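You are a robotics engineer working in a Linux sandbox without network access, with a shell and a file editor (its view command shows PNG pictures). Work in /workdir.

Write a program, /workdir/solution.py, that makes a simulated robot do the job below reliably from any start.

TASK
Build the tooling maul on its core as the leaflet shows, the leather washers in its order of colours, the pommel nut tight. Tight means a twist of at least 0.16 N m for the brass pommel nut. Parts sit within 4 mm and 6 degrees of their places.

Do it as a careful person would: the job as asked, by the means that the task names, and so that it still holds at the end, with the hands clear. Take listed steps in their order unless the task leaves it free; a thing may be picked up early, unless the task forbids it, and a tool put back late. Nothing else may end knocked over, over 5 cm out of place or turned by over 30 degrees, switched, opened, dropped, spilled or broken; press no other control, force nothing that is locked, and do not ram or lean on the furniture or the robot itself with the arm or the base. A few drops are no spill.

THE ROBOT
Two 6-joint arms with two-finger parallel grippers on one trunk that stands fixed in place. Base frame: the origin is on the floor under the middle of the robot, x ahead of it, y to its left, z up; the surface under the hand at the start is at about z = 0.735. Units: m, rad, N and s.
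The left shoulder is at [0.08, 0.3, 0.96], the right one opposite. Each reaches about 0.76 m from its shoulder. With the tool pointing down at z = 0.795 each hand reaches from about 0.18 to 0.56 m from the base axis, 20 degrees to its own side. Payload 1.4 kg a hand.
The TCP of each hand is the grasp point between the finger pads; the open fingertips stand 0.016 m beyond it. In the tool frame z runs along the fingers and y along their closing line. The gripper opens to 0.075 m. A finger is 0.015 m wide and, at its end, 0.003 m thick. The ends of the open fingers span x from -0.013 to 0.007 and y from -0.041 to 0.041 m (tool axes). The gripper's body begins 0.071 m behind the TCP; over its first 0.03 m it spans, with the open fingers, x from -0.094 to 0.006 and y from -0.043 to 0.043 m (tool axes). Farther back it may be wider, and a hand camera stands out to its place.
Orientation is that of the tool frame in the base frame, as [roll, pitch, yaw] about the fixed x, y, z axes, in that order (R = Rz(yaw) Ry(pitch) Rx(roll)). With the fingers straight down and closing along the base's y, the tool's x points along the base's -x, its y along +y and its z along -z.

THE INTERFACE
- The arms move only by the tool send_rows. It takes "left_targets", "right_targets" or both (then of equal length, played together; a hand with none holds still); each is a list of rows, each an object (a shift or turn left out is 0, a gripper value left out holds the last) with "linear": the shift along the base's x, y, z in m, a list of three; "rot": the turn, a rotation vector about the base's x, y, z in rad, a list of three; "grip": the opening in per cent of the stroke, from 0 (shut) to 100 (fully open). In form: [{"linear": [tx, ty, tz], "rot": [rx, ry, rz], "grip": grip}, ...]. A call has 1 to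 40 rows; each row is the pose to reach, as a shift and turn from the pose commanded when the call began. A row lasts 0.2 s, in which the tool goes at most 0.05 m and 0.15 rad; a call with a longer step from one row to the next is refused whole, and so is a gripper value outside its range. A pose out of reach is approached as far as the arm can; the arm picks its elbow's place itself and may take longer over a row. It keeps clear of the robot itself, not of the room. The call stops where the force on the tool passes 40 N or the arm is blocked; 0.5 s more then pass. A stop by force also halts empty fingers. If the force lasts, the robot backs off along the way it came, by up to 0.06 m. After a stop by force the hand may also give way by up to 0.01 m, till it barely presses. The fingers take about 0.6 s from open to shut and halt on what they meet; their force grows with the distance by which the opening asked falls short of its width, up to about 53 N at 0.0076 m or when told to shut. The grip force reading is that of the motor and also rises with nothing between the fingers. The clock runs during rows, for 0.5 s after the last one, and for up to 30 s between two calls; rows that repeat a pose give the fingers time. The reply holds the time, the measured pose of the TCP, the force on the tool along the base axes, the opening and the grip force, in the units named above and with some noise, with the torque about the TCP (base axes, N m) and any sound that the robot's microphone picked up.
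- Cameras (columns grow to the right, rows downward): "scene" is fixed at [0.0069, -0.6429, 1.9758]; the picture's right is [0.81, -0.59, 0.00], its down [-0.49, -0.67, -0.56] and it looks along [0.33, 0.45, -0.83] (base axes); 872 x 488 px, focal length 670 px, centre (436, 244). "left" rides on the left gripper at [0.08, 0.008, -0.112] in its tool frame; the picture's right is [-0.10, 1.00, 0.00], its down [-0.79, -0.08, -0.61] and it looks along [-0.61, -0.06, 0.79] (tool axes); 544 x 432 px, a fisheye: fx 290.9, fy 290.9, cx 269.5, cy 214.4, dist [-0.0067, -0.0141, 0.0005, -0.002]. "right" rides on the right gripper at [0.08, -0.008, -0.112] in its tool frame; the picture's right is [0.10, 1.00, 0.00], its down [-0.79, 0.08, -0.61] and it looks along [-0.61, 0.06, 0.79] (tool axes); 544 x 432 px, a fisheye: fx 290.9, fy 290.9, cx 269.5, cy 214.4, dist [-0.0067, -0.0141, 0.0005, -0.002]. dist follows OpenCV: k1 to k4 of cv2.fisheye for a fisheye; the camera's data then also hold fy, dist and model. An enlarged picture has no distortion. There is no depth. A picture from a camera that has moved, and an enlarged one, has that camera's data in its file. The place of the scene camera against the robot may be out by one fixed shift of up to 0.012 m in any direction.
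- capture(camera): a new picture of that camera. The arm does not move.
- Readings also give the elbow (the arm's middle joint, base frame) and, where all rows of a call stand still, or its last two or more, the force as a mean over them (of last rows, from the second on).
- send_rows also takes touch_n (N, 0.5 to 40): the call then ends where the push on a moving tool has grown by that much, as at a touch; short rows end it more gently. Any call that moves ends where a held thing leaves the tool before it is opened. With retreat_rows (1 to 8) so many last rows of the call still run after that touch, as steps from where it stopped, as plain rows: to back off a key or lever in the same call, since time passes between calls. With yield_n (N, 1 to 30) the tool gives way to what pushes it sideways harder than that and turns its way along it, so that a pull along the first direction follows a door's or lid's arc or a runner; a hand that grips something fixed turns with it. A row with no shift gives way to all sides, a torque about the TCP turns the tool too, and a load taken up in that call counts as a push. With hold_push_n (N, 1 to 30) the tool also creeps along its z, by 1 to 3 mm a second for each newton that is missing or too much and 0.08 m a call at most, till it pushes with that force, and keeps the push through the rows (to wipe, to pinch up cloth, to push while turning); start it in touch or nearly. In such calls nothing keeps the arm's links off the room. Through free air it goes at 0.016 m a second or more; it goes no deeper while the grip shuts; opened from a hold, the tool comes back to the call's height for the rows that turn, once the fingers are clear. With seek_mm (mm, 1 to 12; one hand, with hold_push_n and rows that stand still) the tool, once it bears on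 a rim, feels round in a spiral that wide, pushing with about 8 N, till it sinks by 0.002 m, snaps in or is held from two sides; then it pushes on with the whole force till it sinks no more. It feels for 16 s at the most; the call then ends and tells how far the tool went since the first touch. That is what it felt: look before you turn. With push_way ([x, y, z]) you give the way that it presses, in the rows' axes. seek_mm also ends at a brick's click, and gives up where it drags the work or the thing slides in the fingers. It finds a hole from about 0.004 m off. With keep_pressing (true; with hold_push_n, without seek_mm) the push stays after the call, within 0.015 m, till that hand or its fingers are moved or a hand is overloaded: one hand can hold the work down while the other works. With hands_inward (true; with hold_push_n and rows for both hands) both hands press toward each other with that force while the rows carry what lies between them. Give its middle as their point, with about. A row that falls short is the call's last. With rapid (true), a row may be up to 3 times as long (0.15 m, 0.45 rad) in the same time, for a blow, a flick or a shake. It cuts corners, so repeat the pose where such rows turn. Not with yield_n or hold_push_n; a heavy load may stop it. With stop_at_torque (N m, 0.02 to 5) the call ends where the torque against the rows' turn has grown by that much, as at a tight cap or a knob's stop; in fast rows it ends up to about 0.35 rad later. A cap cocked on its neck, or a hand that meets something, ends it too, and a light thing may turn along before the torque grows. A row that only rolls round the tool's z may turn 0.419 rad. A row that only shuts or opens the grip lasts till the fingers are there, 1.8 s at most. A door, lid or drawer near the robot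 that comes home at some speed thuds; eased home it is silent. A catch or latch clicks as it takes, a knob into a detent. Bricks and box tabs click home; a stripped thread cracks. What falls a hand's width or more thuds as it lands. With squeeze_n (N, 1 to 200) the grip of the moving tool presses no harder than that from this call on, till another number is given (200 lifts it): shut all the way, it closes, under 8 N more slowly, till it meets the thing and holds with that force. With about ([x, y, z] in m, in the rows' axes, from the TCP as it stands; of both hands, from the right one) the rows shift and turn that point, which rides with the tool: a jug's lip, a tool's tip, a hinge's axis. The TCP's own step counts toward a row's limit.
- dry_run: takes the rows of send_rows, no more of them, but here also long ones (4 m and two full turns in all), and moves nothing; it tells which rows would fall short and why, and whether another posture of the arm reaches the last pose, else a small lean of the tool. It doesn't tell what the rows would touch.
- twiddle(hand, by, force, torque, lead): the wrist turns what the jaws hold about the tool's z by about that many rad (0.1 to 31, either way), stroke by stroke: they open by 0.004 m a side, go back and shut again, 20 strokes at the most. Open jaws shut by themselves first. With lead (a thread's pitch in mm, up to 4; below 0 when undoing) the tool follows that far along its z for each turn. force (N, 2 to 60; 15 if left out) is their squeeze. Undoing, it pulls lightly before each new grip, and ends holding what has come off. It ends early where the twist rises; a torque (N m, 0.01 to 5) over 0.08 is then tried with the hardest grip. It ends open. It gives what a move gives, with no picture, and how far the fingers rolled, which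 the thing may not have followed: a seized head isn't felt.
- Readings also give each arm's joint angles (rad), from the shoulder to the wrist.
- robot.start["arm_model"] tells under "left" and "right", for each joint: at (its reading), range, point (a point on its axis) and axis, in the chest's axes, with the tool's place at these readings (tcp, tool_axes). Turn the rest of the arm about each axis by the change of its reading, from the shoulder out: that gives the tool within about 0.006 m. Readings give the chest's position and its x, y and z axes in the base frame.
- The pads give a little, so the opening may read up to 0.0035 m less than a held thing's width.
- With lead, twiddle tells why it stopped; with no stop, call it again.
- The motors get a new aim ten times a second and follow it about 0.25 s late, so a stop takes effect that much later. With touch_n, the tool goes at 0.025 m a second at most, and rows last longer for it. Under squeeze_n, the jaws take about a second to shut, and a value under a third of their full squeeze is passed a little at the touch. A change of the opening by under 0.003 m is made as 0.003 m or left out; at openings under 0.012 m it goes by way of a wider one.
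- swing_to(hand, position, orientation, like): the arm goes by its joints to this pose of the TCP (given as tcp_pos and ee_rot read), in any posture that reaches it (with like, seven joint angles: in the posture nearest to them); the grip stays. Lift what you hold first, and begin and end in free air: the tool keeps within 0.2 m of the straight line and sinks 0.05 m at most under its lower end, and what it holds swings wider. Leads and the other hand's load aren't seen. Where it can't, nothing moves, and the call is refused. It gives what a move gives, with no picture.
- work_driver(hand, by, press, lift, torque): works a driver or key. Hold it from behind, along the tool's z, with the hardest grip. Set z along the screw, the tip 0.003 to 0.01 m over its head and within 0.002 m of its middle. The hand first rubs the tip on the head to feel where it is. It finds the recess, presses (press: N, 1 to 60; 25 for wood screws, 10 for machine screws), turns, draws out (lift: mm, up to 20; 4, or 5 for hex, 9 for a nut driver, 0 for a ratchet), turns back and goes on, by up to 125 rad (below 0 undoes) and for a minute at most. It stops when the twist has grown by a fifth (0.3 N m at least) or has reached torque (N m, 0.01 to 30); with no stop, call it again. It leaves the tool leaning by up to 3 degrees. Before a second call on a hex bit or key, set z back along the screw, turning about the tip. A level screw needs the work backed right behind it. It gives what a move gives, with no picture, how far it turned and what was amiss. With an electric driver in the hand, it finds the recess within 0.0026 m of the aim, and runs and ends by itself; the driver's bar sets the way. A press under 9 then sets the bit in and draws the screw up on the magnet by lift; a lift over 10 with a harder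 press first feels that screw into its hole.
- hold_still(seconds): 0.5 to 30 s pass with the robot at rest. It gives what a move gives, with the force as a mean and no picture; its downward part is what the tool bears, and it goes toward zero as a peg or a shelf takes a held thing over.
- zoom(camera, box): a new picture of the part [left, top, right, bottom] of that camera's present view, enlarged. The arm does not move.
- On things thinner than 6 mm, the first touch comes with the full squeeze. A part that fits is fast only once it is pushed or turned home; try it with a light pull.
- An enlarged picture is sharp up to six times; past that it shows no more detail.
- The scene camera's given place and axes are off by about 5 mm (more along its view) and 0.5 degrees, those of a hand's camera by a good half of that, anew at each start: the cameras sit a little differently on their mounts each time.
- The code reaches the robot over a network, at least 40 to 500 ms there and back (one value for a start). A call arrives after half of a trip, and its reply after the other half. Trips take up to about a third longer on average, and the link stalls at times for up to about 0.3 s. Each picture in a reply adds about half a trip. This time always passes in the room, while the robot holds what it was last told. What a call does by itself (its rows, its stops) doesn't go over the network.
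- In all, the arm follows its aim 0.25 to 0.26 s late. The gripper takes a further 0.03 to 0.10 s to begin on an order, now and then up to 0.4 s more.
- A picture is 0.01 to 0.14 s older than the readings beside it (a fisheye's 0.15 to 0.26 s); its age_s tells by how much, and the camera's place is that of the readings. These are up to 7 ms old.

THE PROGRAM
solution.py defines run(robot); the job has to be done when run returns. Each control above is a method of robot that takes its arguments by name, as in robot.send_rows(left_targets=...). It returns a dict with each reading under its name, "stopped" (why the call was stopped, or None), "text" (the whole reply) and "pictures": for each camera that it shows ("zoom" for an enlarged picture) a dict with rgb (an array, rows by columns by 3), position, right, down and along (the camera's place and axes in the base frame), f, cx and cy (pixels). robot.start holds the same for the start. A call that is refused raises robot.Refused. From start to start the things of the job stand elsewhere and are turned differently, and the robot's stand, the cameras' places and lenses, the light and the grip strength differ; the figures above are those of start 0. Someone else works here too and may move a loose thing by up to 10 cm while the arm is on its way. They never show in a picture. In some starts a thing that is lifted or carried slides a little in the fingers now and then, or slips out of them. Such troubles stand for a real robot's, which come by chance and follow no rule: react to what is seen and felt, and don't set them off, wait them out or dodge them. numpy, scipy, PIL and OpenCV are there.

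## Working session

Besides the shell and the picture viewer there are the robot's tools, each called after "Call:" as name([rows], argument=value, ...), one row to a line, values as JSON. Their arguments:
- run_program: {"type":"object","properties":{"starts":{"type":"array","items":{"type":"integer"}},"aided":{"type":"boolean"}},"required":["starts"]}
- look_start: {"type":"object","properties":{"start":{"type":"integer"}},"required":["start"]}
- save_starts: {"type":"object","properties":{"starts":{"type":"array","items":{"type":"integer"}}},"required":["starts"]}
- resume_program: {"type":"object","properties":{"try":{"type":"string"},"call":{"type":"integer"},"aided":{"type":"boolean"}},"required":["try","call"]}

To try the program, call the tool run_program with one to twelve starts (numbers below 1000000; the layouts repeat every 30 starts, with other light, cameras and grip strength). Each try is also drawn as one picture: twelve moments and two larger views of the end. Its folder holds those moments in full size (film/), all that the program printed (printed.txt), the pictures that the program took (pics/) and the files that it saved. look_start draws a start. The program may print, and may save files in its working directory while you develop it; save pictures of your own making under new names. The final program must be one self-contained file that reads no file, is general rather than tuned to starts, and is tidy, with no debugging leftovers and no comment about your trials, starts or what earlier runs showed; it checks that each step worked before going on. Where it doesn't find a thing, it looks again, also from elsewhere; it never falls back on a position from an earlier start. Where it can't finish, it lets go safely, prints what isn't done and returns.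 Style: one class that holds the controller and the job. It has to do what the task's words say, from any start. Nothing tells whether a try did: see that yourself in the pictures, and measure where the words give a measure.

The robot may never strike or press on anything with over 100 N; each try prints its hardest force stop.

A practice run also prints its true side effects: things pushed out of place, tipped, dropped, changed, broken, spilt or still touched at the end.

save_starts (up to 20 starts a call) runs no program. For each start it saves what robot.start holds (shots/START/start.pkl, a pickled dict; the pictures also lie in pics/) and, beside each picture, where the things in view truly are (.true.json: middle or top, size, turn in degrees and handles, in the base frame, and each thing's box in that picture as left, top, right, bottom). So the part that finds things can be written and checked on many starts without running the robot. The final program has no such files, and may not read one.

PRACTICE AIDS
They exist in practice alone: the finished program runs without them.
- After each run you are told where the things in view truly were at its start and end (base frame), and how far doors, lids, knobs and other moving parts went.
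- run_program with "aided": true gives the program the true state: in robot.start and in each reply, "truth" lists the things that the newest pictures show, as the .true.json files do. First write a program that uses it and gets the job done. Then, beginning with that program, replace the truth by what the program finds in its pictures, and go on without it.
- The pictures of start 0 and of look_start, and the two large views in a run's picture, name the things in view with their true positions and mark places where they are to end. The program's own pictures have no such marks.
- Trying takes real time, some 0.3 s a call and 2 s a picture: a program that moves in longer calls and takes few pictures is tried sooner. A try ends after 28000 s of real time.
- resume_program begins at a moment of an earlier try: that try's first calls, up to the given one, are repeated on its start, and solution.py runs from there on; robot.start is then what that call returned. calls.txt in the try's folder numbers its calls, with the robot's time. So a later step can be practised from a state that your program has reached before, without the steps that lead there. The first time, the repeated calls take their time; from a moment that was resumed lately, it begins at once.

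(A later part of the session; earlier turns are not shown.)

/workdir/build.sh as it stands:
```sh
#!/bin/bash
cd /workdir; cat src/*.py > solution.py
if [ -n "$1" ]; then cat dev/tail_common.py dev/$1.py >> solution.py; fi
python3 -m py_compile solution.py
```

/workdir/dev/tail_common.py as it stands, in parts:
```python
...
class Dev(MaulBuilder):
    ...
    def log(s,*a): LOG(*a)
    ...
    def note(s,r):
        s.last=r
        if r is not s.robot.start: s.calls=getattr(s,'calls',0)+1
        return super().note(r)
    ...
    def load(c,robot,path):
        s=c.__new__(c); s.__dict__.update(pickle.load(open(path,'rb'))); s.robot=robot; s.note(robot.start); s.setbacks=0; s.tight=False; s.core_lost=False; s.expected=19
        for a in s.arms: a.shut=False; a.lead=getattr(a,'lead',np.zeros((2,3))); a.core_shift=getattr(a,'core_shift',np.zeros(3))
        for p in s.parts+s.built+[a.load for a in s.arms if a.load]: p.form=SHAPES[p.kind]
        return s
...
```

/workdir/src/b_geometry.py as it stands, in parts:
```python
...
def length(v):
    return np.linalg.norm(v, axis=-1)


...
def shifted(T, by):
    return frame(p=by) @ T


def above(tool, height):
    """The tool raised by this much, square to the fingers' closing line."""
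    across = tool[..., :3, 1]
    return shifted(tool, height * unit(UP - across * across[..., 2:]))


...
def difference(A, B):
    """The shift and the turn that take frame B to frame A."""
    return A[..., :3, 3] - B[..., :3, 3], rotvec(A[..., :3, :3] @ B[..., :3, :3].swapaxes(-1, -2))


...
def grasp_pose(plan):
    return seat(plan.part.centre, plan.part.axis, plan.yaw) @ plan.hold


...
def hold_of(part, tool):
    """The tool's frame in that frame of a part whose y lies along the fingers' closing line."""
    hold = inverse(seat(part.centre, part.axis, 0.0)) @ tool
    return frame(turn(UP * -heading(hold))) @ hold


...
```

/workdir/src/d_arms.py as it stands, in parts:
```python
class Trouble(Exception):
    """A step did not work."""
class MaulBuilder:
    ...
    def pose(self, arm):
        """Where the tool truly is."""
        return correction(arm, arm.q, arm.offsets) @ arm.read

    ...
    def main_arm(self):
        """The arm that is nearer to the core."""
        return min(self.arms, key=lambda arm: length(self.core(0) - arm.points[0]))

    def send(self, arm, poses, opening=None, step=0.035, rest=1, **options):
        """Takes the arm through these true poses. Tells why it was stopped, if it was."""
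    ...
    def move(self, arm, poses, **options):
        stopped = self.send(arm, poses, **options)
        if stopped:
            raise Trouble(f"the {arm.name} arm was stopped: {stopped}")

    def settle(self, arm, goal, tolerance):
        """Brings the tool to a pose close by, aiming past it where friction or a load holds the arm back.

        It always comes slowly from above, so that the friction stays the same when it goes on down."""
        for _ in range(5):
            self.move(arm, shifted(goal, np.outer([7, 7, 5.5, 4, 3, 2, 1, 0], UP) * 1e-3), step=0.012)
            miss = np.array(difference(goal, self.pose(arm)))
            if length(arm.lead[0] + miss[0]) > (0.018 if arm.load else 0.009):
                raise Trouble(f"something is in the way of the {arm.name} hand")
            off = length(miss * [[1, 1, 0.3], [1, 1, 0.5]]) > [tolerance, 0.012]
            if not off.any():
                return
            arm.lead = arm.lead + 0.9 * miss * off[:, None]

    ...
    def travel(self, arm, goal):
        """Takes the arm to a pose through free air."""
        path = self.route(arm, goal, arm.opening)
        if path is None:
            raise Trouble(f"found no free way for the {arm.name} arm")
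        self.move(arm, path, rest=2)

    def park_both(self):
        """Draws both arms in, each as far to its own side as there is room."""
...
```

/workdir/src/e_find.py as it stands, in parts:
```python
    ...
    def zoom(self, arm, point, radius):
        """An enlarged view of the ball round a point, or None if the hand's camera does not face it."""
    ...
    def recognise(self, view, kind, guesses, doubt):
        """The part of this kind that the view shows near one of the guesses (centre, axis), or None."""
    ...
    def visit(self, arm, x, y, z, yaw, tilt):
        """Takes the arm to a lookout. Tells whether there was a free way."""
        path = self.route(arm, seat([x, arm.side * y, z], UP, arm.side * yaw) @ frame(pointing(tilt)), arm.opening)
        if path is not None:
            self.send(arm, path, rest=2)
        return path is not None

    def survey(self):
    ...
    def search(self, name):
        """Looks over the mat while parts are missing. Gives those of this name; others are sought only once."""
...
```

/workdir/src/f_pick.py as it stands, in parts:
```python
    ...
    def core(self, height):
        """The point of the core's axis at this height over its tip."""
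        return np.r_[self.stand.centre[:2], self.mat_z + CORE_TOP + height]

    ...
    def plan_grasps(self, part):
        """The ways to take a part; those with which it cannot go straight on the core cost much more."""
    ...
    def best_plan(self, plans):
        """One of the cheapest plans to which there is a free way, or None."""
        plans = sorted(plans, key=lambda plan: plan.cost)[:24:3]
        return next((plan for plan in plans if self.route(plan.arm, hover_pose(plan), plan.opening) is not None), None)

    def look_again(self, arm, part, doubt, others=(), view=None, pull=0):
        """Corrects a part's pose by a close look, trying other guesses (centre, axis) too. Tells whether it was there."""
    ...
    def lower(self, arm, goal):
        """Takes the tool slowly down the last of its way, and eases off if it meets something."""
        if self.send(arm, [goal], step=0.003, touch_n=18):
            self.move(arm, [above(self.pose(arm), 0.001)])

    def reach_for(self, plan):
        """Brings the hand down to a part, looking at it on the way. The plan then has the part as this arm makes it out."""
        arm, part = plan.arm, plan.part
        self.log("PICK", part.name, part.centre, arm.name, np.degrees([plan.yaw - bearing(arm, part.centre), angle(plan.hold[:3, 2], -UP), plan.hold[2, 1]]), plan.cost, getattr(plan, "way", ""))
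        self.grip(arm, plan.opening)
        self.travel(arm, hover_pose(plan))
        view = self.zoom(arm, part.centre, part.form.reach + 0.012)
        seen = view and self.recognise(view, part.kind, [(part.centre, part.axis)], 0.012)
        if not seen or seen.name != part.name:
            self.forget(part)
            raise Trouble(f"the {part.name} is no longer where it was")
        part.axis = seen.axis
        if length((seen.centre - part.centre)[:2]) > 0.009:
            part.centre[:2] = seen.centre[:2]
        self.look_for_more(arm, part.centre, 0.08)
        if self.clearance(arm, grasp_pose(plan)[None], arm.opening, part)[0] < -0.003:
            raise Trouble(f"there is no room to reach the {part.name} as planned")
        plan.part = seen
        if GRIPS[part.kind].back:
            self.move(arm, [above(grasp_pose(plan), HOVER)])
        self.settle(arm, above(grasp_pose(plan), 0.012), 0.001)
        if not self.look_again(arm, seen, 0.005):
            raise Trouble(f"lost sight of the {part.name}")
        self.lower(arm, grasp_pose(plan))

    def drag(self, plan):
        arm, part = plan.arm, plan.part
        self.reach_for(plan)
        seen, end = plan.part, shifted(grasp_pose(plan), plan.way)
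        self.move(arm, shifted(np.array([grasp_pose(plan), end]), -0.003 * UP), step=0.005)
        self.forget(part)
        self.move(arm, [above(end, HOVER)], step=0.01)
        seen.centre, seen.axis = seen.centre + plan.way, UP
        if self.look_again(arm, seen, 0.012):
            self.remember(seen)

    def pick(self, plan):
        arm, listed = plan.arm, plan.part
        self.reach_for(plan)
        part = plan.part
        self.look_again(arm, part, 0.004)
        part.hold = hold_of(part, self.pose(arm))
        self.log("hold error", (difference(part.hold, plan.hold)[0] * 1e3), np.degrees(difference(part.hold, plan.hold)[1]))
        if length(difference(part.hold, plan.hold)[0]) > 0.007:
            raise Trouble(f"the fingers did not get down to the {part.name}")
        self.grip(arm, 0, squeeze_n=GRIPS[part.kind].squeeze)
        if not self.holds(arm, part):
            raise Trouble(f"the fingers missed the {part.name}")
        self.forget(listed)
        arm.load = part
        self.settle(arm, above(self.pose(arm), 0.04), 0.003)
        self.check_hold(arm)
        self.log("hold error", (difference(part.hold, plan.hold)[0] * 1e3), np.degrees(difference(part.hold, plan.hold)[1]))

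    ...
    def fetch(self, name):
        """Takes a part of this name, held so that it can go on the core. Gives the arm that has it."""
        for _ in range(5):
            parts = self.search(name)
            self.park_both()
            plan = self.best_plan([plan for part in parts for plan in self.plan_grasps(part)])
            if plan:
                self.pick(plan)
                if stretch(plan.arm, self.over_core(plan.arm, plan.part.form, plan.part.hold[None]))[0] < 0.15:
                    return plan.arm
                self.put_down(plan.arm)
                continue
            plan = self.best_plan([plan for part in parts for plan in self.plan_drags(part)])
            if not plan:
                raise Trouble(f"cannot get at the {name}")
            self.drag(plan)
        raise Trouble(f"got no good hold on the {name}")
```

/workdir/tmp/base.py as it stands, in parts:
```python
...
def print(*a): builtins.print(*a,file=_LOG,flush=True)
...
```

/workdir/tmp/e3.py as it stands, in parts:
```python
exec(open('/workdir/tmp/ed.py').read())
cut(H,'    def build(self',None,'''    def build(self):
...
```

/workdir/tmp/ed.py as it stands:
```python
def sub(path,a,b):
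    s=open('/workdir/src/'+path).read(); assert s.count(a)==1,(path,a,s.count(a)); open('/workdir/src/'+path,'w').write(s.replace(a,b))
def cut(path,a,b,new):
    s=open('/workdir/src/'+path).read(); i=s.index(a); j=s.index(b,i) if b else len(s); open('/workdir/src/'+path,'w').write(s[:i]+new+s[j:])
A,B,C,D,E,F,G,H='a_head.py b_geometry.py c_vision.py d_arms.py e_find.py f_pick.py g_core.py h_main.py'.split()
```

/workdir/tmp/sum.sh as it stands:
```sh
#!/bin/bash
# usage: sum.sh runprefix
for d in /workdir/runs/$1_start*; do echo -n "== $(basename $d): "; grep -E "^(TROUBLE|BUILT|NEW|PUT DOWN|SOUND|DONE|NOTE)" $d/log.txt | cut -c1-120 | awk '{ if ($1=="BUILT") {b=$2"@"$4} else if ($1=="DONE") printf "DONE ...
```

```bash
cd /workdir; cat > tmp/e4.py <<'E'
exec(open('/workdir/tmp/ed.py').read())
sub(D,'''    def settle(self, arm''','''    def come_to_rest(self, arm):
        """Waits till the tool stands still, as a picture shows the arm as it was a moment before."""
        for _ in range(5):
            before = arm.read
            self.note(self.robot.hold_still(seconds=0.5))
            if length(difference(arm.read, before)[0]) < 0.0007:
                return

    def settle(self, arm''')
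sub(D,'''        self.move(arm, path, rest=2)
''','''        self.move(arm, path, rest=2)
        self.come_to_rest(arm)
''')
sub(E,'''            self.send(arm, path, rest=2)
''','''            self.send(arm, path, rest=2)
            self.come_to_rest(arm)
''')
sub(F,'''        view = self.zoom(arm, part.centre, part.form.reach + 0.012)
        seen = view and self.recognise(view, part.kind, [(part.centre, part.axis)], 0.012)''','''        view = self.zoom(arm, part.centre, part.form.reach + 0.016)
        seen = view and self.recognise(view, part.kind, [(part.centre, part.axis)], 0.016)''')
sub(F,'[:2]) > 0.009:','[:2]) > 0.012:')
sub(F,'''        """Takes the tool slowly down the last of its way, and eases off if it meets something."""
        if self.send(arm, [goal], step=0.003, touch_n=18):
            self.move(arm, [above(self.pose(arm), 0.001)])
''','''        """Takes the tool slowly down the last of its way. Tells whether it met something, and then eases off."""
        met = self.send(arm, [goal], step=0.003, touch_n=18)
        if met:
            self.move(arm, [above(self.pose(arm), 0.001)])
        return met
''')
sub(F,'''Brings the hand down to a part, looking at it on the way. The plan then has''','''Brings the hand close over a part, looking at it on the way. The plan then has''')
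sub(F,'''            raise Trouble(f"lost sight of the {part.name}")
        self.lower(arm, grasp_pose(plan))
''','''            raise Trouble(f"lost sight of the {part.name}")
''')
sub(F,'''        seen, end = plan.part, shifted(grasp_pose(plan), plan.way)
''','''        seen, end = plan.part, shifted(grasp_pose(plan), plan.way)
        self.lower(arm, grasp_pose(plan))
''')
sub(F,'''        part = plan.part
        self.look_again(arm, part, 0.004)
        part.hold = hold_of(part, self.pose(arm))
        self.log("hold error", (difference(part.hold, plan.hold)[0] * 1e3), np.degrees(difference(part.hold, plan.hold)[1]))
        if length(difference(part.hold, plan.hold)[0]) > 0.007:
            raise Trouble(f"the fingers did not get down to the {part.name}")
''','''        part, aim = plan.part, grasp_pose(plan)
        for _ in range(3):
            met = self.lower(arm, aim)
            self.look_again(arm, part, 0.004)
            miss = difference(grasp_pose(plan), self.pose(arm))[0]
            self.log("miss", miss * 1e3, met)
            if met or length(miss) < 0.0028:
                break
            aim = shifted(aim, 0.8 * miss)
        if length(miss) > 0.007:
            raise Trouble(f"the fingers did not get down to the {part.name}")
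        part.hold = hold_of(part, self.pose(arm))
''')
sub(F,'''        """Takes a part of this name, held so that it can go on the core. Gives the arm that has it."""
        for _ in range(5):
            parts = self.search(name)
            self.park_both()
            plan = self.best_plan([plan for part in parts for plan in self.plan_grasps(part)])
''','''        """Takes a part of this name, held so that it can go on the core. Gives the arm that has it.

        After several setbacks the main arm waits till the part has been brought to another place."""
        for attempt in range(5):
            parts = self.search(name)
            self.park_both()
            waiting = self.main_arm() if attempt == 0 and self.setbacks % 4 == 3 else None
            plan = self.best_plan([plan for part in parts for plan in self.plan_grasps(part) if plan.arm is not waiting])
''')
E
python3 tmp/e4.py; ./build.sh t_all
```

```text
(no output)
```

Call:
run_program(starts=[47,77,80,79,61,62,65,66])

```text
start 47: the program ran to its end; ended at 1733 s after 1136 calls; force stops 0; side effects: none; picture: runs/041_start47/film.png
truly, at the start (base frame, m): cream maul head middle [0.5, 0.228, 0.777], turned -64.0 degrees; brass guard middle [0.625, -0.004, 0.75], turned 96.0 degrees; black leather washer middle [0.441, 0.446, 0.748], turned 104.0 degrees; burgundy leather washer middle [0.455, -0.221, 0.748], turned -111.0 degrees; tan leather washer middle [0.372, 0.277, 0.748], turned -13.0 degrees; tan leather washer middle [0.337, -0.001, 0.748], turned -170.0 degrees; tan leather washer middle [0.53, 0.46, 0.748], turned 119.0 degrees; burgundy leather washer middle [0.327, -0.066, 0.748], turned 179.0 degrees; black leather washer middle [0.566, 0.034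, 0.748], turned 165.0 degrees; tan leather washer middle [0.313, 0.251, 0.744], turned 81.0 degrees; tan leather washer middle [0.386, 0.16, 0.748], turned -133.0 degrees; black leather washer middle [0.515, -0.188, 0.748], turned -116.0 degrees; burgundy leather washer middle [0.415, -0.162, 0.748], turned -40.0 degrees; tan leather washer middle [0.625, 0.386, 0.748], turned -97.0 degrees; tan leather washer middle [0.336, -0.149, 0.748], turned 72.0 degrees; tan leather washer middle [0.441, 0.354, 0.748], turned 99.0 degrees
truly, at the end (base frame, m): cream maul head middle [0.5, 0.107, 0.801], turned -90.0 degrees; brass guard middle [0.5, 0.107, 0.84], turned 80.0 degrees; black leather washer middle [0.5, 0.107, 0.85], turned 58.0 degrees; burgundy leather washer middle [0.5, 0.107, 0.961], turned 145.0 degrees; tan leather washer middle [0.5, 0.107, 0.866], turned -34.0 degrees; tan leather washer middle [0.5, 0.107, 0.905], turned -139.0 degrees; tan leather washer middle [0.5, 0.107, 0.937], turned 64.0 degrees; burgundy leather washer middle [0.5, 0.107, 0.858], turned -142.0 degrees; black leather washer middle [0.5, 0.107, 0.921], turned 133.0 degrees; tan leather washer middle [0.5, 0.107, 0.953], turned 84.0 degrees; tan leather washer middle [0.5, 0.107, 0.881], turned 179.0 degrees; black leather washer middle [0.5, 0.107, 0.969], turned -111.0 degrees; burgundy leather washer middle [0.5, 0.107, 0.889], turned -1.0 degrees; tan leather washer middle [0.5, 0.107, 0.945], turned -141.0 degrees; tan leather washer middle [0.5, 0.107, 0.913], turned 105.0 degrees; tan leather washer middle [0.5, 0.107, 0.874], turned 66.0 degrees

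start 77: the program ran to its end; ended at 1846 s after 1094 calls; force stops 2, the hardest at 46 N; side effects: none; picture: runs/041_start77/film.png
truly, at the start (base frame, m): cream maul head middle [0.5, 0.228, 0.777], turned -64.0 degrees; brass guard middle [0.625, -0.004, 0.75], turned 96.0 degrees; black leather washer middle [0.441, 0.446, 0.748], turned 104.0 degrees; burgundy leather washer middle [0.455, -0.221, 0.748], turned -111.0 degrees; tan leather washer middle [0.372, 0.277, 0.748], turned -13.0 degrees; tan leather washer middle [0.337, -0.001, 0.748], turned -170.0 degrees; tan leather washer middle [0.53, 0.46, 0.748], turned 119.0 degrees; burgundy leather washer middle [0.327, -0.066, 0.748], turned 179.0 degrees; black leather washer middle [0.566, 0.034, 0.748], turned 165.0 degrees; tan leather washer middle [0.313, 0.251, 0.744], turned 81.0 degrees; tan leather washer middle [0.386, 0.16, 0.748], turned -133.0 degrees; black leather washer middle [0.515, -0.188, 0.748], turned -116.0 degrees; burgundy leather washer middle [0.415, -0.162, 0.748], turned -40.0 degrees; tan leather washer middle [0.625, 0.386, 0.748], turned -97.0 degrees; tan leather washer middle [0.336, -0.149, 0.748], turned 72.0 degrees; tan leather washer middle [0.441, 0.354, 0.748], turned 99.0 degrees
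truly, at the end (base frame, m): cream maul head middle [0.5, 0.107, 0.801], turned -88.0 degrees; brass guard middle [0.5, 0.107, 0.84], turned 85.0 degrees; black leather washer middle [0.5, 0.107, 0.85], turned 58.0 degrees; burgundy leather washer middle [0.5, 0.107, 0.961], turned -90.0 degrees; tan leather washer middle [0.5, 0.107, 0.866], turned -31.0 degrees; tan leather washer middle [0.5, 0.107, 0.905], turned -135.0 degrees; tan leather washer middle [0.5, 0.107, 0.937], turned 68.0 degrees; burgundy leather washer middle [0.5, 0.107, 0.858], turned -148.0 degrees; black leather washer middle [0.5, 0.107, 0.921], turned 158.0 degrees; tan leather washer middle [0.5, 0.107, 0.953], turned 121.0 degrees; tan leather washer middle [0.5, 0.107, 0.881], turned -132.0 degrees; black leather washer middle [0.5, 0.107, 0.969], turned -117.0 degrees; burgundy leather washer middle [0.5, 0.106, 0.929], turned -9.0 degrees; tan leather washer middle [0.5, 0.107, 0.945], turned -135.0 degrees; tan leather washer middle [0.5, 0.107, 0.913], turned 108.0 degrees; tan leather washer middle [0.5, 0.107, 0.874], turned 69.0 degrees

start 80: the program ran to its end; ended at 1710 s after 1118 calls; force stops 0; side effects: none; picture: runs/041_start80/film.png
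truly, at the start (base frame, m): cream maul head middle [0.594, 0.191, 0.777], turned 20.0 degrees; brass guard middle [0.531, -0.254, 0.75], turned 138.0 degrees; black leather washer middle [0.379, 0.23, 0.748], turned 148.0 degrees; burgundy leather washer middle [0.552, -0.034, 0.748], turned -147.0 degrees; tan leather washer middle [0.524, 0.409, 0.748], turned -128.0 degrees; tan leather washer middle [0.578, 0.125, 0.748], turned -173.0 degrees; tan leather washer middle [0.522, 0.479, 0.747], turned -32.0 degrees; burgundy leather washer middle [0.644, 0.12, 0.748], turned 97.0 degrees; black leather washer middle [0.37, 0.058, 0.748], turned 39.0 degrees; tan leather washer middle [0.581, 0.421, 0.748], turned 5.0 degrees; tan leather washer middle [0.575, 0.344, 0.748], turned -104.0 degrees; black leather washer middle [0.323, -0.048, 0.747], turned 126.0 degrees; burgundy leather washer middle [0.532, -0.139, 0.748], turned 174.0 degrees; tan leather washer middle [0.434, 0.466, 0.748], turned -157.0 degrees; tan leather washer middle [0.477, -0.017, 0.748], turned 169.0 degrees; tan leather washer middle [0.336, 0.294, 0.748], turned 117.0 degrees
truly, at the end (base frame, m): cream maul head middle [0.5, 0.107, 0.801], turned 3.0 degrees; brass guard middle [0.5, 0.107, 0.84], turned -144.0 degrees; black leather washer middle [0.501, 0.107, 0.85], turned 135.0 degrees; burgundy leather washer middle [0.5, 0.107, 0.889], turned -136.0 degrees; tan leather washer middle [0.5, 0.107, 0.866], turned -164.0 degrees; tan leather washer middle [0.5, 0.107, 0.953], turned 178.0 degrees; tan leather washer middle [0.5, 0.107, 0.945], turned -137.0 degrees; burgundy leather washer middle [0.5, 0.107, 0.961], turned 99.0 degrees; black leather washer middle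 [0.5, 0.107, 0.921], turned 53.0 degrees; tan leather washer middle [0.5, 0.107, 0.874], turned -32.0 degrees; tan leather washer middle [0.5, 0.107, 0.881], turned -122.0 degrees; black leather washer middle [0.5, 0.108, 0.969], turned 174.0 degrees; burgundy leather washer middle [0.501, 0.107, 0.929], turned -167.0 degrees; tan leather washer middle [0.501, 0.107, 0.913], turned 151.0 degrees; tan leather washer middle [0.5, 0.107, 0.905], turned -168.0 degrees; tan leather washer middle [0.5, 0.107, 0.937], turned 126.0 degrees

start 79: the program ran to its end; ended at 1639 s after 1080 calls; force stops 0; side effects: none; picture: runs/041_start79/film.png
truly, at the start (base frame, m): cream maul head middle [0.587, 0.131, 0.777], turned -33.0 degrees; brass guard middle [0.423, -0.398, 0.75], turned 62.0 degrees; black leather washer middle [0.475, -0.155, 0.748], turned -117.0 degrees; burgundy leather washer middle [0.333, -0.31, 0.748], turned 117.0 degrees; tan leather washer middle [0.37, 0.299, 0.748], turned 162.0 degrees; tan leather washer middle [0.603, -0.065, 0.748], turned 118.0 degrees; tan leather washer middle [0.617, 0.246, 0.748], turned -70.0 degrees; burgundy leather washer middle [0.51, 0.035, 0.748], turned -145.0 degrees; black leather washer middle [0.318, 0.072, 0.745], turned 48.0 degrees; tan leather washer middle [0.427, 0.28, 0.748], turned 25.0 degrees; tan leather washer middle [0.32, 0.148, 0.746], turned 18.0 degrees; black leather washer middle [0.328, -0.189, 0.748], turned -24.0 degrees; burgundy leather washer middle [0.644, -0.127, 0.748], turned 107.0 degrees; tan leather washer middle [0.379, 0.001, 0.748], turned -82.0 degrees; tan leather washer middle [0.322, 0.001, 0.747], turned -77.0 degrees; tan leather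 washer middle [0.542, -0.106, 0.748], turned 86.0 degrees
truly, at the end (base frame, m): cream maul head middle [0.5, -0.043, 0.801], turned -56.0 degrees; brass guard middle [0.5, -0.043, 0.84], turned 125.0 degrees; black leather washer middle [0.5, -0.043, 0.921], turned -108.0 degrees; burgundy leather washer middle [0.5, -0.043, 0.889], turned 179.0 degrees; tan leather washer middle [0.5, -0.043, 0.866], turned 118.0 degrees; tan leather washer middle [0.5, -0.043, 0.937], turned 96.0 degrees; tan leather washer middle [0.5, -0.043, 0.881], turned -110.0 degrees; burgundy leather washer middle [0.5, -0.043, 0.961], turned -125.0 degrees; black leather washer middle [0.5, -0.043, 0.969], turned 8.0 degrees; tan leather washer middle [0.5, -0.043, 0.874], turned -18.0 degrees; tan leather washer middle [0.5, -0.043, 0.913], turned -26.0 degrees; black leather washer middle [0.5, -0.043, 0.897], turned -39.0 degrees; burgundy leather washer middle [0.5, -0.043, 0.929], turned 128.0 degrees; tan leather washer middle [0.5, -0.043, 0.905], turned -89.0 degrees; tan leather washer middle [0.5, -0.043, 0.945], turned -129.0 degrees; tan leather washer middle [0.5, -0.043, 0.953], turned 32.0 degrees

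start 61: the program ran to its end; ended at 1369 s after 999 calls; force stops 0; side effects: none; picture: runs/041_start61/film.png
truly, at the start (base frame, m): cream maul head middle [0.61, 0.137, 0.777], turned -90.0 degrees; brass guard middle [0.661, -0.269, 0.75], turned -62.0 degrees; black leather washer middle [0.377, -0.088, 0.748], turned -87.0 degrees; burgundy leather washer middle [0.363, -0.004, 0.744], turned 65.0 degrees; tan leather washer middle [0.52, 0.345, 0.748], turned -105.0 degrees; tan leather washer middle [0.424, 0.045, 0.748], turned -51.0 degrees; tan leather washer middle [0.634, 0.258, 0.748], turned -173.0 degrees; burgundy leather washer middle [0.408, -0.323, 0.748], turned -36.0 degrees; black leather washer middle [0.425, 0.122, 0.748], turned 147.0 degrees; tan leather washer middle [0.622, -0.059, 0.748], turned -125.0 degrees; tan leather washer middle [0.577, 0.288, 0.748], turned 64.0 degrees; black leather washer middle [0.605, -0.349, 0.748], turned 179.0 degrees; burgundy leather washer middle [0.376, -0.159, 0.748], turned -4.0 degrees; tan leather washer middle [0.675, 0.158, 0.748], turned 58.0 degrees; tan leather washer middle [0.441, -0.047, 0.748], turned -167.0 degrees; tan leather washer middle [0.392, 0.305, 0.748], turned -167.0 degrees
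truly, at the end (base frame, m): cream maul head middle [0.55, 0.008, 0.801], turned -106.0 degrees; brass guard middle [0.55, 0.007, 0.84], turned -31.0 degrees; black leather washer middle [0.55, 0.007, 0.897], turned -65.0 degrees; burgundy leather washer middle [0.55, 0.007, 0.929], turned 109.0 degrees; tan leather washer middle [0.55, 0.007, 0.881], turned -141.0 degrees; tan leather washer middle [0.55, 0.007, 0.874], turned -52.0 degrees; tan leather washer middle [0.55, 0.007, 0.937], turned 162.0 degrees; burgundy leather washer middle [0.55, 0.007, 0.858], turned 2.0 degrees; black leather washer middle [0.55, 0.007, 0.85], turned 144.0 degrees; tan leather washer middle [0.55, 0.007, 0.953], turned -124.0 degrees; tan leather washer middle [0.551, 0.007, 0.913], turned 36.0 degrees; black leather washer middle [0.551, 0.007, 0.969], turned -122.0 degrees; burgundy leather washer middle [0.55, 0.006, 0.889], turned 12.0 degrees; tan leather washer middle [0.55, 0.007, 0.945], turned 38.0 degrees; tan leather washer middle [0.55, 0.007, 0.905], turned -154.0 degrees; tan leather washer middle [0.55, 0.007, 0.866], turned 179.0 degrees

start 62: the program ran to its end; ended at 1448 s after 1015 calls; force stops 1, the hardest at 43 N; side effects: none; picture: runs/041_start62/film.png
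truly, at the start (base frame, m): cream maul head middle [0.513, 0.428, 0.777], turned -59.0 degrees; brass guard middle [0.558, -0.082, 0.75], turned -172.0 degrees; black leather washer middle [0.656, 0.067, 0.748], turned 100.0 degrees; burgundy leather washer middle [0.372, 0.052, 0.747], turned -130.0 degrees; tan leather washer middle [0.391, 0.424, 0.748], turned 71.0 degrees; tan leather washer middle [0.381, 0.199, 0.748], turned 26.0 degrees; tan leather washer middle [0.621, 0.439, 0.748], turned 173.0 degrees; burgundy leather washer middle [0.395, -0.163, 0.748], turned -157.0 degrees; black leather washer middle [0.368, 0.307, 0.745], turned 17.0 degrees; tan leather washer middle [0.639, 0.347, 0.748], turned -178.0 degrees; tan leather washer middle [0.69, 0.136, 0.748], turned -57.0 degrees; black leather washer middle [0.582, 0.171, 0.748], turned 180.0 degrees; burgundy leather washer middle [0.463, -0.148, 0.748], turned -95.0 degrees; tan leather washer middle [0.538, 0.34, 0.748], turned 142.0 degrees; tan leather washer middle [0.47, -0.004, 0.748], turned 122.0 degrees; tan leather washer middle [0.69, 0.341, 0.748], turned 3.0 degrees
truly, at the end (base frame, m): cream maul head middle [0.55, 0.107, 0.801], turned -98.0 degrees; brass guard middle [0.55, 0.107, 0.84], turned -158.0 degrees; black leather washer middle [0.55, 0.107, 0.921], turned 133.0 degrees; burgundy leather washer middle [0.55, 0.107, 0.961], turned -93.0 degrees; tan leather washer middle [0.55, 0.107, 0.874], turned 27.0 degrees; tan leather washer middle [0.55, 0.107, 0.866], turned 20.0 degrees; tan leather washer middle [0.55, 0.107, 0.913], turned 133.0 degrees; burgundy leather washer middle [0.55, 0.107, 0.889], turned -138.0 degrees; black leather washer middle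 [0.55, 0.107, 0.897], turned -68.0 degrees; tan leather washer middle [0.55, 0.107, 0.937], turned 153.0 degrees; tan leather washer middle [0.55, 0.107, 0.953], turned -46.0 degrees; black leather washer middle [0.55, 0.107, 0.969], turned -123.0 degrees; burgundy leather washer middle [0.55, 0.107, 0.929], turned -71.0 degrees; tan leather washer middle [0.55, 0.107, 0.881], turned 135.0 degrees; tan leather washer middle [0.55, 0.108, 0.905], turned 133.0 degrees; tan leather washer middle [0.55, 0.107, 0.945], turned -24.0 degrees

start 65: the program ran to its end; ended at 1807 s after 1010 calls; force stops 0; side effects: none; picture: runs/041_start65/film.png
truly, at the start (base frame, m): cream maul head middle [0.624, 0.11, 0.777], turned -61.0 degrees; brass guard middle [0.465, -0.208, 0.75], turned 38.0 degrees; black leather washer middle [0.647, 0.26, 0.748], turned 103.0 degrees; burgundy leather washer middle [0.606, -0.252, 0.748], turned 34.0 degrees; tan leather washer middle [0.389, 0.073, 0.748], turned -151.0 degrees; tan leather washer middle [0.383, -0.386, 0.748], turned 52.0 degrees; tan leather washer middle [0.572, -0.051, 0.748], turned 76.0 degrees; burgundy leather washer middle [0.418, -0.097, 0.748], turned 97.0 degrees; black leather washer middle [0.338, -0.014, 0.748], turned -50.0 degrees; tan leather washer middle [0.422, 0.196, 0.748], turned -170.0 degrees; tan leather washer middle [0.575, 0.326, 0.748], turned -68.0 degrees; black leather washer middle [0.501, -0.28, 0.748], turned 89.0 degrees; burgundy leather washer middle [0.515, -0.129, 0.748], turned 38.0 degrees; tan leather washer middle [0.444, 0.301, 0.748], turned 8.0 degrees; tan leather washer middle [0.644, -0.124, 0.748], turned -113.0 degrees; tan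 leather washer middle [0.5, 0.28, 0.748], turned 26.0 degrees
truly, at the end (base frame, m): cream maul head middle [0.5, -0.043, 0.801], turned -79.0 degrees; brass guard middle [0.5, -0.043, 0.84], turned 67.0 degrees; black leather washer middle [0.501, -0.043, 0.969], turned 75.0 degrees; burgundy leather washer middle [0.5, -0.043, 0.929], turned 54.0 degrees; tan leather washer middle [0.5, -0.043, 0.881], turned -150.0 degrees; tan leather washer middle [0.5, -0.043, 0.866], turned 99.0 degrees; tan leather washer middle [0.5, -0.043, 0.953], turned 95.0 degrees; burgundy leather washer middle [0.5, -0.043, 0.858], turned 101.0 degrees; black leather washer middle [0.501, -0.043, 0.897], turned -65.0 degrees; tan leather washer middle [0.5, -0.043, 0.874], turned 165.0 degrees; tan leather washer middle [0.5, -0.043, 0.945], turned -148.0 degrees; black leather washer middle [0.501, -0.043, 0.921], turned 144.0 degrees; burgundy leather washer middle [0.501, -0.043, 0.961], turned 30.0 degrees; tan leather washer middle [0.501, -0.043, 0.913], turned -40.0 degrees; tan leather washer middle [0.5, -0.043, 0.937], turned -87.0 degrees; tan leather washer middle [0.5, -0.043, 0.905], turned -15.0 degrees

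start 66: the program ran to its end; ended at 1768 s after 1065 calls; force stops 0; side effects: none; picture: runs/041_start66/film.png
truly, at the start (base frame, m): cream maul head middle [0.476, 0.082, 0.777], turned -59.0 degrees; brass guard middle [0.624, -0.181, 0.75], turned 149.0 degrees; black leather washer middle [0.351, -0.134, 0.748], turned -22.0 degrees; burgundy leather washer middle [0.573, -0.381, 0.748], turned 137.0 degrees; tan leather washer middle [0.489, 0.32, 0.748], turned 23.0 degrees; tan leather washer middle [0.548, -0.242, 0.748], turned 158.0 degrees; tan leather washer middle [0.478, -0.123, 0.748], turned -13.0 degrees; burgundy leather washer middle [0.34, -0.289, 0.748], turned -103.0 degrees; black leather washer middle [0.582, -0.086, 0.748], turned 132.0 degrees; tan leather washer middle [0.578, -0.028, 0.748], turned 66.0 degrees; tan leather washer middle [0.48, 0.225, 0.748], turned 163.0 degrees; black leather washer middle [0.363, -0.228, 0.748], turned -142.0 degrees; burgundy leather washer middle [0.637, -0.303, 0.748], turned 179.0 degrees; tan leather washer middle [0.647, 0.232, 0.748], turned 178.0 degrees; tan leather washer middle [0.518, -0.319, 0.748], turned 60.0 degrees; tan leather washer middle [0.353, 0.168, 0.748], turned -48.0 degrees
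truly, at the end (base frame, m): cream maul head middle [0.5, -0.044, 0.801], turned -74.0 degrees; brass guard middle [0.5, -0.043, 0.84], turned 164.0 degrees; black leather washer middle [0.5, -0.043, 0.85], turned -24.0 degrees; burgundy leather washer middle [0.5, -0.043, 0.929], turned 169.0 degrees; tan leather washer middle [0.5, -0.043, 0.945], turned -39.0 degrees; tan leather washer middle [0.5, -0.043, 0.905], turned -175.0 degrees; tan leather washer middle [0.5, -0.043, 0.913], turned -18.0 degrees; burgundy leather washer middle [0.5, -0.043, 0.889], turned -107.0 degrees; black leather washer middle [0.5, -0.043, 0.969], turned 100.0 degrees; tan leather washer middle [0.5, -0.043, 0.953], turned 86.0 degrees; tan leather washer middle [0.5, -0.043, 0.874], turned 133.0 degrees; black leather washer middle [0.5, -0.043, 0.897], turned -130.0 degrees; burgundy leather washer middle [0.5, -0.043, 0.961], turned -151.0 degrees; tan leather washer middle [0.5, -0.043, 0.937], turned 117.0 degrees; tan leather washer middle [0.5, -0.043, 0.881], turned 97.0 degrees; tan leather washer middle [0.5, -0.043, 0.866], turned -63.0 degrees
```

```bash
cd /workdir; tmp/sum.sh 041 | cut -c1-150; for s in 77 62; do grep -n -B7 -A3 "^  send.*passed its limit" runs/041_start$s/log.txt | cut -c1-190; echo ....; done; grep -h "^miss" runs/041_*/log.txt | awk '{print $NF}' | sort | uniq -c | sort -rn | head -4; grep -c "^miss" runs/041_*/log.txt
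```

```text
== 041_start47: 
  [after 6@467] TROUBLE lost sight of the tan 
  [after 6@467] TROUBLE the tan is no longer where it was 
  [after 6@467] NEW tan [0.4263 0.2147 0.7481] 
  [after 7@534] TROUBLE could not line the burgundy up with the core 
  [after 7@534] PUT DOWN [0.4301 0.0331 0.7624] 0 
  [after 17@891] TROUBLE the fingers did not get down to the black 
  [after 17@891] TROUBLE the left arm was stopped: stopped in row 21 (left hand): the arm was blocked; the commanded pose is now the meas 
  [after 17@891] PUT DOWN [0.4864 0.209  0.7681] 0.15 
  [after 18@970] NOTE pull 0.0014 
  [after 18@970] TROUBLE the left arm was stopped: row 5 (row 5: the arm can't take that pose from this posture; short by 0.008 m and 0.0 DONE@1136 la
== 041_start61: 
  [after 18@823] NOTE pull 0.0019 DONE@999 last 19@995
== 041_start62: 
  [after 18@830] PUT DOWN [ 0.5007 -0.0778  0.7625] 0 DONE@1015 last 19@1011
== 041_start65: DONE@1010 last 19@1006
== 041_start66: 
  [after 17@811] SOUND 2891, 1.2239] 
  [after 17@811] TROUBLE the right arm was stopped: stopped in row 17 (right hand): the held thing left the tool; the commanded pose is n 
  [after 17@811] NEW black [ 0.351  -0.1782  0.7473] DONE@1065 last 19@1061
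== 041_start77: 
  [after 11@636] TROUBLE lost sight of the black 
  [after 11@636] TROUBLE the black is no longer where it was 
  [after 11@636] NEW black [ 0.5013 -0.0307  0.7462] 
  [after 17@852] TROUBLE the left arm was stopped: stopped in row 2 (left hand): the force on the tool passed its limit at 46 N (the read 
  [after 17@852] TROUBLE the left arm was stopped: stopped in row 34 (left hand): the arm was blocked; the commanded pose is now the meas 
  [after 17@852] TROUBLE the left arm was stopped: stopped in row 34 (left hand): the arm was blocked; the commanded pose is now the meas 
  [after 17@852] PUT DOWN [ 0.4503 -0.096   0.7624] 0 DONE@1094 last 19@1090
== 041_start79: DONE@1080 last 19@1076
== 041_start80: 
  [after ] TROUBLE the head is no longer where it was 
  [after ] NEW head [0.61   0.2454 0.7763] 
  [after 1@347] PUT DOWN [ 0.5975 -0.0941  0.7634] 0 
  [after 15@803] PUT DOWN [0.5812 0.1875 0.7623] 0 
  [after 18@922] TROUBLE the fingers did not get down to the nut 
  [after 18@922] TROUBLE the fingers did not get down to the nut DONE@1118 last 19@1114
816-  send 867 l [ 0.5183 -0.1958  0.7674] err [ 3.2 -1.7  4.7] [-0.3 -0.9 -0.2] F [-3.5  2.9  3.6] M [-0.19, -0.33, -0.01] w 0.0474 t 1331.3 
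817-again 182 black [ 0.5274 -0.1995  0.7549] d [-2.5  8.6  4.4] 3.1 tilt 2.6 0.16
818-miss [ 5.7566 -5.9355 -3.6107] None
819-  send 869 l [ 0.5301 -0.2071  0.7866] err [ 15.3 -13.4  24.5] [-3.8 -4.2 -0.1] F [-0.2  0.4  8.2] M [0.09, -0.16, 0.02] w 0.0474 t 1332.9 
820-again 183 black [ 0.5291 -0.2039  0.7489] d [-0.8  4.2 -1.6] 1.1 tilt 0.6 0.07
821-miss [ -6.0016   5.3664 -22.8278] None
822-  send 871 l [ 0.5531 -0.2309  0.8666] err [0. 0. 0.] [0. 0. 0.] F [ 0.1 -0.1 13.2] M [1.49, 1.42, 0.01] w 0.0474 t 1334.6 stopped in row 2 (left hand): the force on the tool changed by 
823:  send 872 l [ 0.5596 -0.2407  0.9321] err [0. 0. 0.] [0. 0. 0.] F [-1.2  2.8 15.7] M [1.05, 1.19, -0.1] w 0.0474 t 1336.0 stopped in row 2 (left hand): the force on the tool passed its 
824-TROUBLE the left arm was stopped: stopped in row 2 (left hand): the force on the tool passed its limit at 46 N (the readings are from after the stop); the commanded pose is now the measu
825:  send 873 l [ 0.5635 -0.2445  0.9846] err [0. 0. 0.] [0. 0. 0.] F [0.  0.4 4. ] M [0.96, 0.91, 0.06] w 0.0474 t 1337.3 stopped in row 3 (left hand): the force on the tool passed its lim
826-  send 874 r [ 0.3341 -0.3557  0.9299] err [0. 0. 0.] [0. 0. 0.] F [-0.8  1.1 -1.1] M [-0.01, -0.03, 0.01] w 0.015 t 1338.8 
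827-  send 875 l [0.3311 0.3567 0.9179] err [ -3.6   0.9 -11. ] [-0.3  2.   0.1] F [2.8 1.3 1.4] M [-0.02, 0.05, 0.05] w 0.0474 t 1347.5 
828-PICK black [ 0.5209 -0.2005  0.7479] left [ 0. 50.  0.] 2.1909 
....
770-again 165 burgundy [0.3719 0.048  0.7503] d [ 0.2  0.3 -0.1] 0.1 tilt 30.8 0.79
771-  send 774 l [0.3615 0.0537 0.7629] err [-0.9  1.2  0.6] [-0.5  0.6 -0.1] F [-7.2  4.4 12.6] M [0.15, 0.44, -0.13] w 0.0473 t 989.9 
772-again 166 burgundy [0.3732 0.0496 0.7496] d [ 1.3  1.5 -0.7] 0.2 tilt 30.8 0.77
773-miss [ 2.2406  1.8036 -1.9268] None
774-  send 776 l [0.3621 0.0536 0.7624] err [-2.  -0.3  1.6] [-0.8  0.7 -0.4] F [-14.8  11.6  22. ] M [0.18, 0.86, -0.36] w 0.0472 t 991.1 
775-again 167 burgundy [0.3736 0.0495 0.7492] d [ 0.4 -0.  -0.3] 0.1 tilt 30.8 0.79
776-miss [ 1.9676  1.8243 -1.7993] None
777:  send 778 l [0.3616 0.0533 0.7631] err [0. 0. 0.] [0. 0. 0.] F [-6.4  4.7  7.7] M [0.12, 0.42, -0.16] w 0.0473 t 992.4 stopped in row 2 (left hand): the force on the tool passed its lim
778-  send 779 l [0.3621 0.0509 0.764 ] err [ 1.  -0.7 -0.6] [-0.  -0.1 -0.2] F [-0.4  1.6 -3. ] M [-0.08, -0.07, -0.03] w 0.0474 t 993.4 
779-again 168 burgundy [0.373  0.0469 0.751 ] d [-0.6 -2.6  1.8] 0.4 tilt 30.9 0.79
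780-miss [ 1.3372  2.0216 -1.6511] stopped in row 2 (left hand): the force on the tool passed its limit at 43 N (the readings are from after the stop); the commanded pose is now the measured
....
    174 None
      4 got
      1 one
runs/041_start47/log.txt:26
runs/041_start61/log.txt:19
runs/041_start62/log.txt:22
runs/041_start65/log.txt:19
runs/041_start66/log.txt:22
runs/041_start77/log.txt:22
runs/041_start79/log.txt:24
runs/041_start80/log.txt:25
```

```bash
cd /workdir; awk '/^BUILT 17/{f=1} f' runs/041_start77/log.txt | head -16 | cut -c1-170; python3 - <<'E'
import pickle,numpy as np
np.set_printoptions(precision=3,suppress=True,linewidth=200)
for run,a,b in (('77',852,890),('47',891,915)):
  R=pickle.load(open(f'/workdir/runs/041_start{run}/recs.pkl','rb'))
  for r in R:
    if a<r['call']<b and r['arm']=='left': print(r['call'],r['q'],r['cmd'][:3,3],r['read'][:3,3],r['F'],(r['stopped'] or '')[:60])
E
```

```text
BUILT 17 call 852 cpu 163
  send 853 l [0.3367 0.3554 0.9303] err [ 2.3 -0.1  0.1] [ 0.2 -0.4  0.1] F [ 1.7  0.7 -0.2] M [-0.02, -0.03, 0.01] w 0.0474 t 1301.8 
PICK black [ 0.5155 -0.1878  0.7479] left [ 0. 50.  0.] 1.5679 
  send 855 l [0.3367 0.3554 0.9302] err [ 2.2 -0.1 -0. ] [ 0.2 -0.4  0.1] F [1.4 0.4 0.7] M [0.0, -0.04, 0.01] w 0.0474 t 1304.6 
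  send 856 l [ 0.5099 -0.1791  0.8225] err [-0.2  2.7 -3.3] [ 0.9  0.6 -0.2] F [ 8.  -7.9 -1.9] M [0.07, 0.04, -0.04] w 0.0474 t 1311.7 
fit 180 black OK [ 0.5209 -0.2005  0.7531] 0.67 z5.2 t0.8 [0.13 0.21] True
  send 861 l [ 0.5161 -0.1938  0.7778] err [ 1.   0.3 -0.4] [ 0.4 -0.2 -0.2] F [ 3.9 -3.7 -1.3] M [0.03, 0.02, -0.02] w 0.0474 t 1318.6 
  send 862 l [ 0.5159 -0.1955  0.7817] err [ 1.6 -1.2  2.7] [-0.  -0.5 -0.5] F [-5.   6.4  2.5] M [-0.04, -0.01, -0.03] w 0.0474 t 1321.1 
  send 863 l [ 0.5144 -0.193   0.7758] err [ 0.8  0.1 -0.1] [ 0.3 -0.2 -0.3] F [ 0.3 -0.8 -0.5] M [0.0, 0.03, -0.02] w 0.0474 t 1323.7 
  send 864 l [ 0.5161 -0.1956  0.7821] err [ 2.  -1.7  3.6] [-0.2 -0.7 -0.4] F [-6.1  5.9  1.1] M [-0.06, -0.03, -0.01] w 0.0474 t 1326.3 
  send 865 l [ 0.5146 -0.1926  0.7764] err [1.3 0.1 1.5] [ 0.  -0.3 -0.3] F [ 0.3 -0.4  1.9] M [0.07, 0.02, 0.0] w 0.0474 t 1328.8 
again 181 black [ 0.5299 -0.2081  0.7505] d [ 8.9 -7.6 -2.6] 0.2 tilt 0.6 0.8
  send 867 l [ 0.5183 -0.1958  0.7674] err [ 3.2 -1.7  4.7] [-0.3 -0.9 -0.2] F [-3.5  2.9  3.6] M [-0.19, -0.33, -0.01] w 0.0474 t 1331.3 
again 182 black [ 0.5274 -0.1995  0.7549] d [-2.5  8.6  4.4] 3.1 tilt 2.6 0.16
miss [ 5.7566 -5.9355 -3.6107] None
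  send 869 l [ 0.5301 -0.2071  0.7866] err [ 15.3 -13.4  24.5] [-3.8 -4.2 -0.1] F [-0.2  0.4  8.2] M [0.09, -0.16, 0.02] w 0.0474 t 1332.9 
853 [-0.178 -0.03   2.079  0.81   1.58   0.033] [0.335 0.35  0.921] [0.337 0.35  0.921] [ 1.7  0.7 -0.2] 
855 [-0.178 -0.03   2.079  0.81   1.58   0.033] [0.335 0.35  0.921] [0.337 0.35  0.921] [1.4 0.4 0.7] 
856 [ 0.778  1.297  0.6    0.513  1.539 -0.021] [ 0.522 -0.164  0.804] [ 0.522 -0.161  0.801] [ 8.  -7.9 -1.9] 
861 [ 0.787  1.503  0.38   0.503  1.545 -0.014] [ 0.528 -0.176  0.756] [ 0.529 -0.176  0.755] [ 3.9 -3.7 -1.3] 
862 [ 0.789  1.478  0.417  0.478  1.545 -0.014] [ 0.527 -0.177  0.756] [ 0.528 -0.178  0.759] [-5.   6.4  2.5] 
863 [ 0.789  1.461  0.473  0.449  1.545 -0.014] [ 0.526 -0.175  0.753] [ 0.527 -0.175  0.753] [ 0.3 -0.8 -0.5] 
864 [ 0.789  1.471  0.435  0.464  1.545 -0.012] [ 0.527 -0.176  0.756] [ 0.529 -0.178  0.759] [-6.1  5.9  1.1] 
865 [ 0.787  1.475  0.438  0.475  1.545 -0.003] [ 0.526 -0.175  0.752] [ 0.527 -0.175  0.754] [ 0.3 -0.4  1.9] 
867 [ 0.787  1.566  0.3    0.506  1.545 -0.003] [ 0.528 -0.176  0.74 ] [ 0.531 -0.178  0.745] [-3.5  2.9  3.6] 
869 [ 0.785  1.583  0.248  0.454  1.543 -0.003] [ 0.529 -0.177  0.737] [ 0.544 -0.191  0.762] [-0.2  0.4  8.2] 
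871 [0.785 1.525 0.223 0.305 1.543 0.   ] [ 0.571 -0.218  0.837] [ 0.571 -0.218  0.837] [ 0.1 -0.1 13.2] stopped in row 2 (left hand): the force on the tool changed 
872 [0.789 1.463 0.206 0.251 1.545 0.007] [ 0.58  -0.231  0.9  ] [ 0.58  -0.231  0.9  ] [-1.2  2.8 15.7] stopped in row 2 (left hand): the force on the tool passed i
873 [0.789 1.407 0.222 0.175 1.543 0.01 ] [ 0.587 -0.237  0.952] [ 0.587 -0.237  0.952] [0.  0.4 4. ] stopped in row 3 (left hand): the force on the tool passed i
875 [-0.187  0.     2.091  0.812  1.576  0.023] [0.335 0.35  0.921] [0.332 0.351 0.91 ] [2.8 1.3 1.4] 
877 [-0.187  0.     2.091  0.812  1.576  0.023] [0.335 0.35  0.921] [0.332 0.351 0.91 ] [ 1.1  0.6 -0.2] 
878 [ 0.787  1.471  0.288  0.724  1.541 -0.021] [ 0.514 -0.161  0.782] [ 0.514 -0.161  0.782] [ 2.4 -2.  -2.2] stopped in row 34 (left hand): the arm was blocked; the comm
879 [ 0.787  1.466  0.288  0.709  1.541 -0.021] [ 0.514 -0.161  0.782] [ 0.517 -0.164  0.787] [ 2.2 -2.  -2.2] 
880 [ 0.787  1.412  0.271  0.716  1.541 -0.021] [ 0.516 -0.163  0.813] [ 0.524 -0.171  0.827] [-0.8  1.7  2. ] 
882 [-0.161 -0.056  2.079  0.81   1.585  0.049] [0.335 0.35  0.921] [0.34  0.345 0.928] [ 1.6  0.8 -0.9] 
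884 [-0.161 -0.056  2.079  0.81   1.585  0.049] [0.335 0.35  0.921] [0.34  0.345 0.928] [-0.3  1.5 -1.3] 
885 [ 0.785  1.449  0.271  0.62   1.536 -0.012] [ 0.534 -0.181  0.816] [ 0.534 -0.181  0.816] [-2.1  1.6  1.5] stopped in row 34 (left hand): the arm was blocked; the comm
886 [ 0.785  1.454  0.265  0.627  1.536 -0.012] [ 0.534 -0.181  0.816] [ 0.533 -0.18   0.814] [-1.4  1.   2.9] 
888 [-0.19  -0.021  2.087  0.817  1.574  0.021] [0.335 0.35  0.921] [0.332 0.352 0.917] [-0.9 -0.6 -0.7] 
892 [-0.176 -0.037  2.084  0.808  1.578  0.038] [0.335 0.35  0.922] [0.337 0.349 0.922] [-0.5  0.8  0.3] 
894 [-0.176 -0.037  2.084  0.808  1.578  0.038] [0.335 0.35  0.922] [0.337 0.349 0.922] [ 0.1  0.  -0.8] 
895 [ 0.778  1.285  0.625  0.494  1.539 -0.017] [ 0.523 -0.164  0.806] [ 0.522 -0.162  0.802] [ 8.4 -6.6 -1. ] 
900 [ 0.791  1.422  0.548  0.401  1.543 -0.005] [ 0.526 -0.175  0.756] [ 0.525 -0.176  0.756] [ 6.2 -6.5 -1.9] 
901 [ 0.787  1.424  0.538  0.41   1.543 -0.005] [ 0.527 -0.174  0.756] [ 0.527 -0.175  0.757] [ 0.5 -0.6  1.3] 
903 [ 0.785  1.511  0.429  0.442  1.543 -0.005] [ 0.53  -0.176  0.742] [ 0.528 -0.175  0.738] [ 5.3 -5.3 -3.1] 
905 [ 0.78   1.494  0.428  0.443  1.541 -0.007] [ 0.532 -0.174  0.748] [ 0.533 -0.175  0.75 ] [-3.1  3.5  2.2] 
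907 [ 0.785  1.56   0.351  0.471  1.543 -0.005] [ 0.533 -0.178  0.741] [ 0.53  -0.175  0.733] [-1.2  0.6 -1.2] 
909 [ 0.785  1.578  0.318  0.447  1.545 -0.009] [ 0.53  -0.176  0.733] [ 0.535 -0.182  0.738] [ 2.9 -2.2  0.9] 
910 [ 0.787  1.449  0.278  0.583  1.543 -0.009] [ 0.535 -0.181  0.813] [ 0.538 -0.185  0.819] [-1.2  1.9  2. ] 
912 [-0.182 -0.04   2.089  0.803  1.576  0.03 ] [0.335 0.35  0.922] [0.337 0.35  0.921] [-1.4 -1.3 -1.1] 
914 [-0.182 -0.04   2.089  0.803  1.576  0.03 ] [0.335 0.35  0.922] [0.337 0.35  0.921] [-1.   0.  -0.4] 
```

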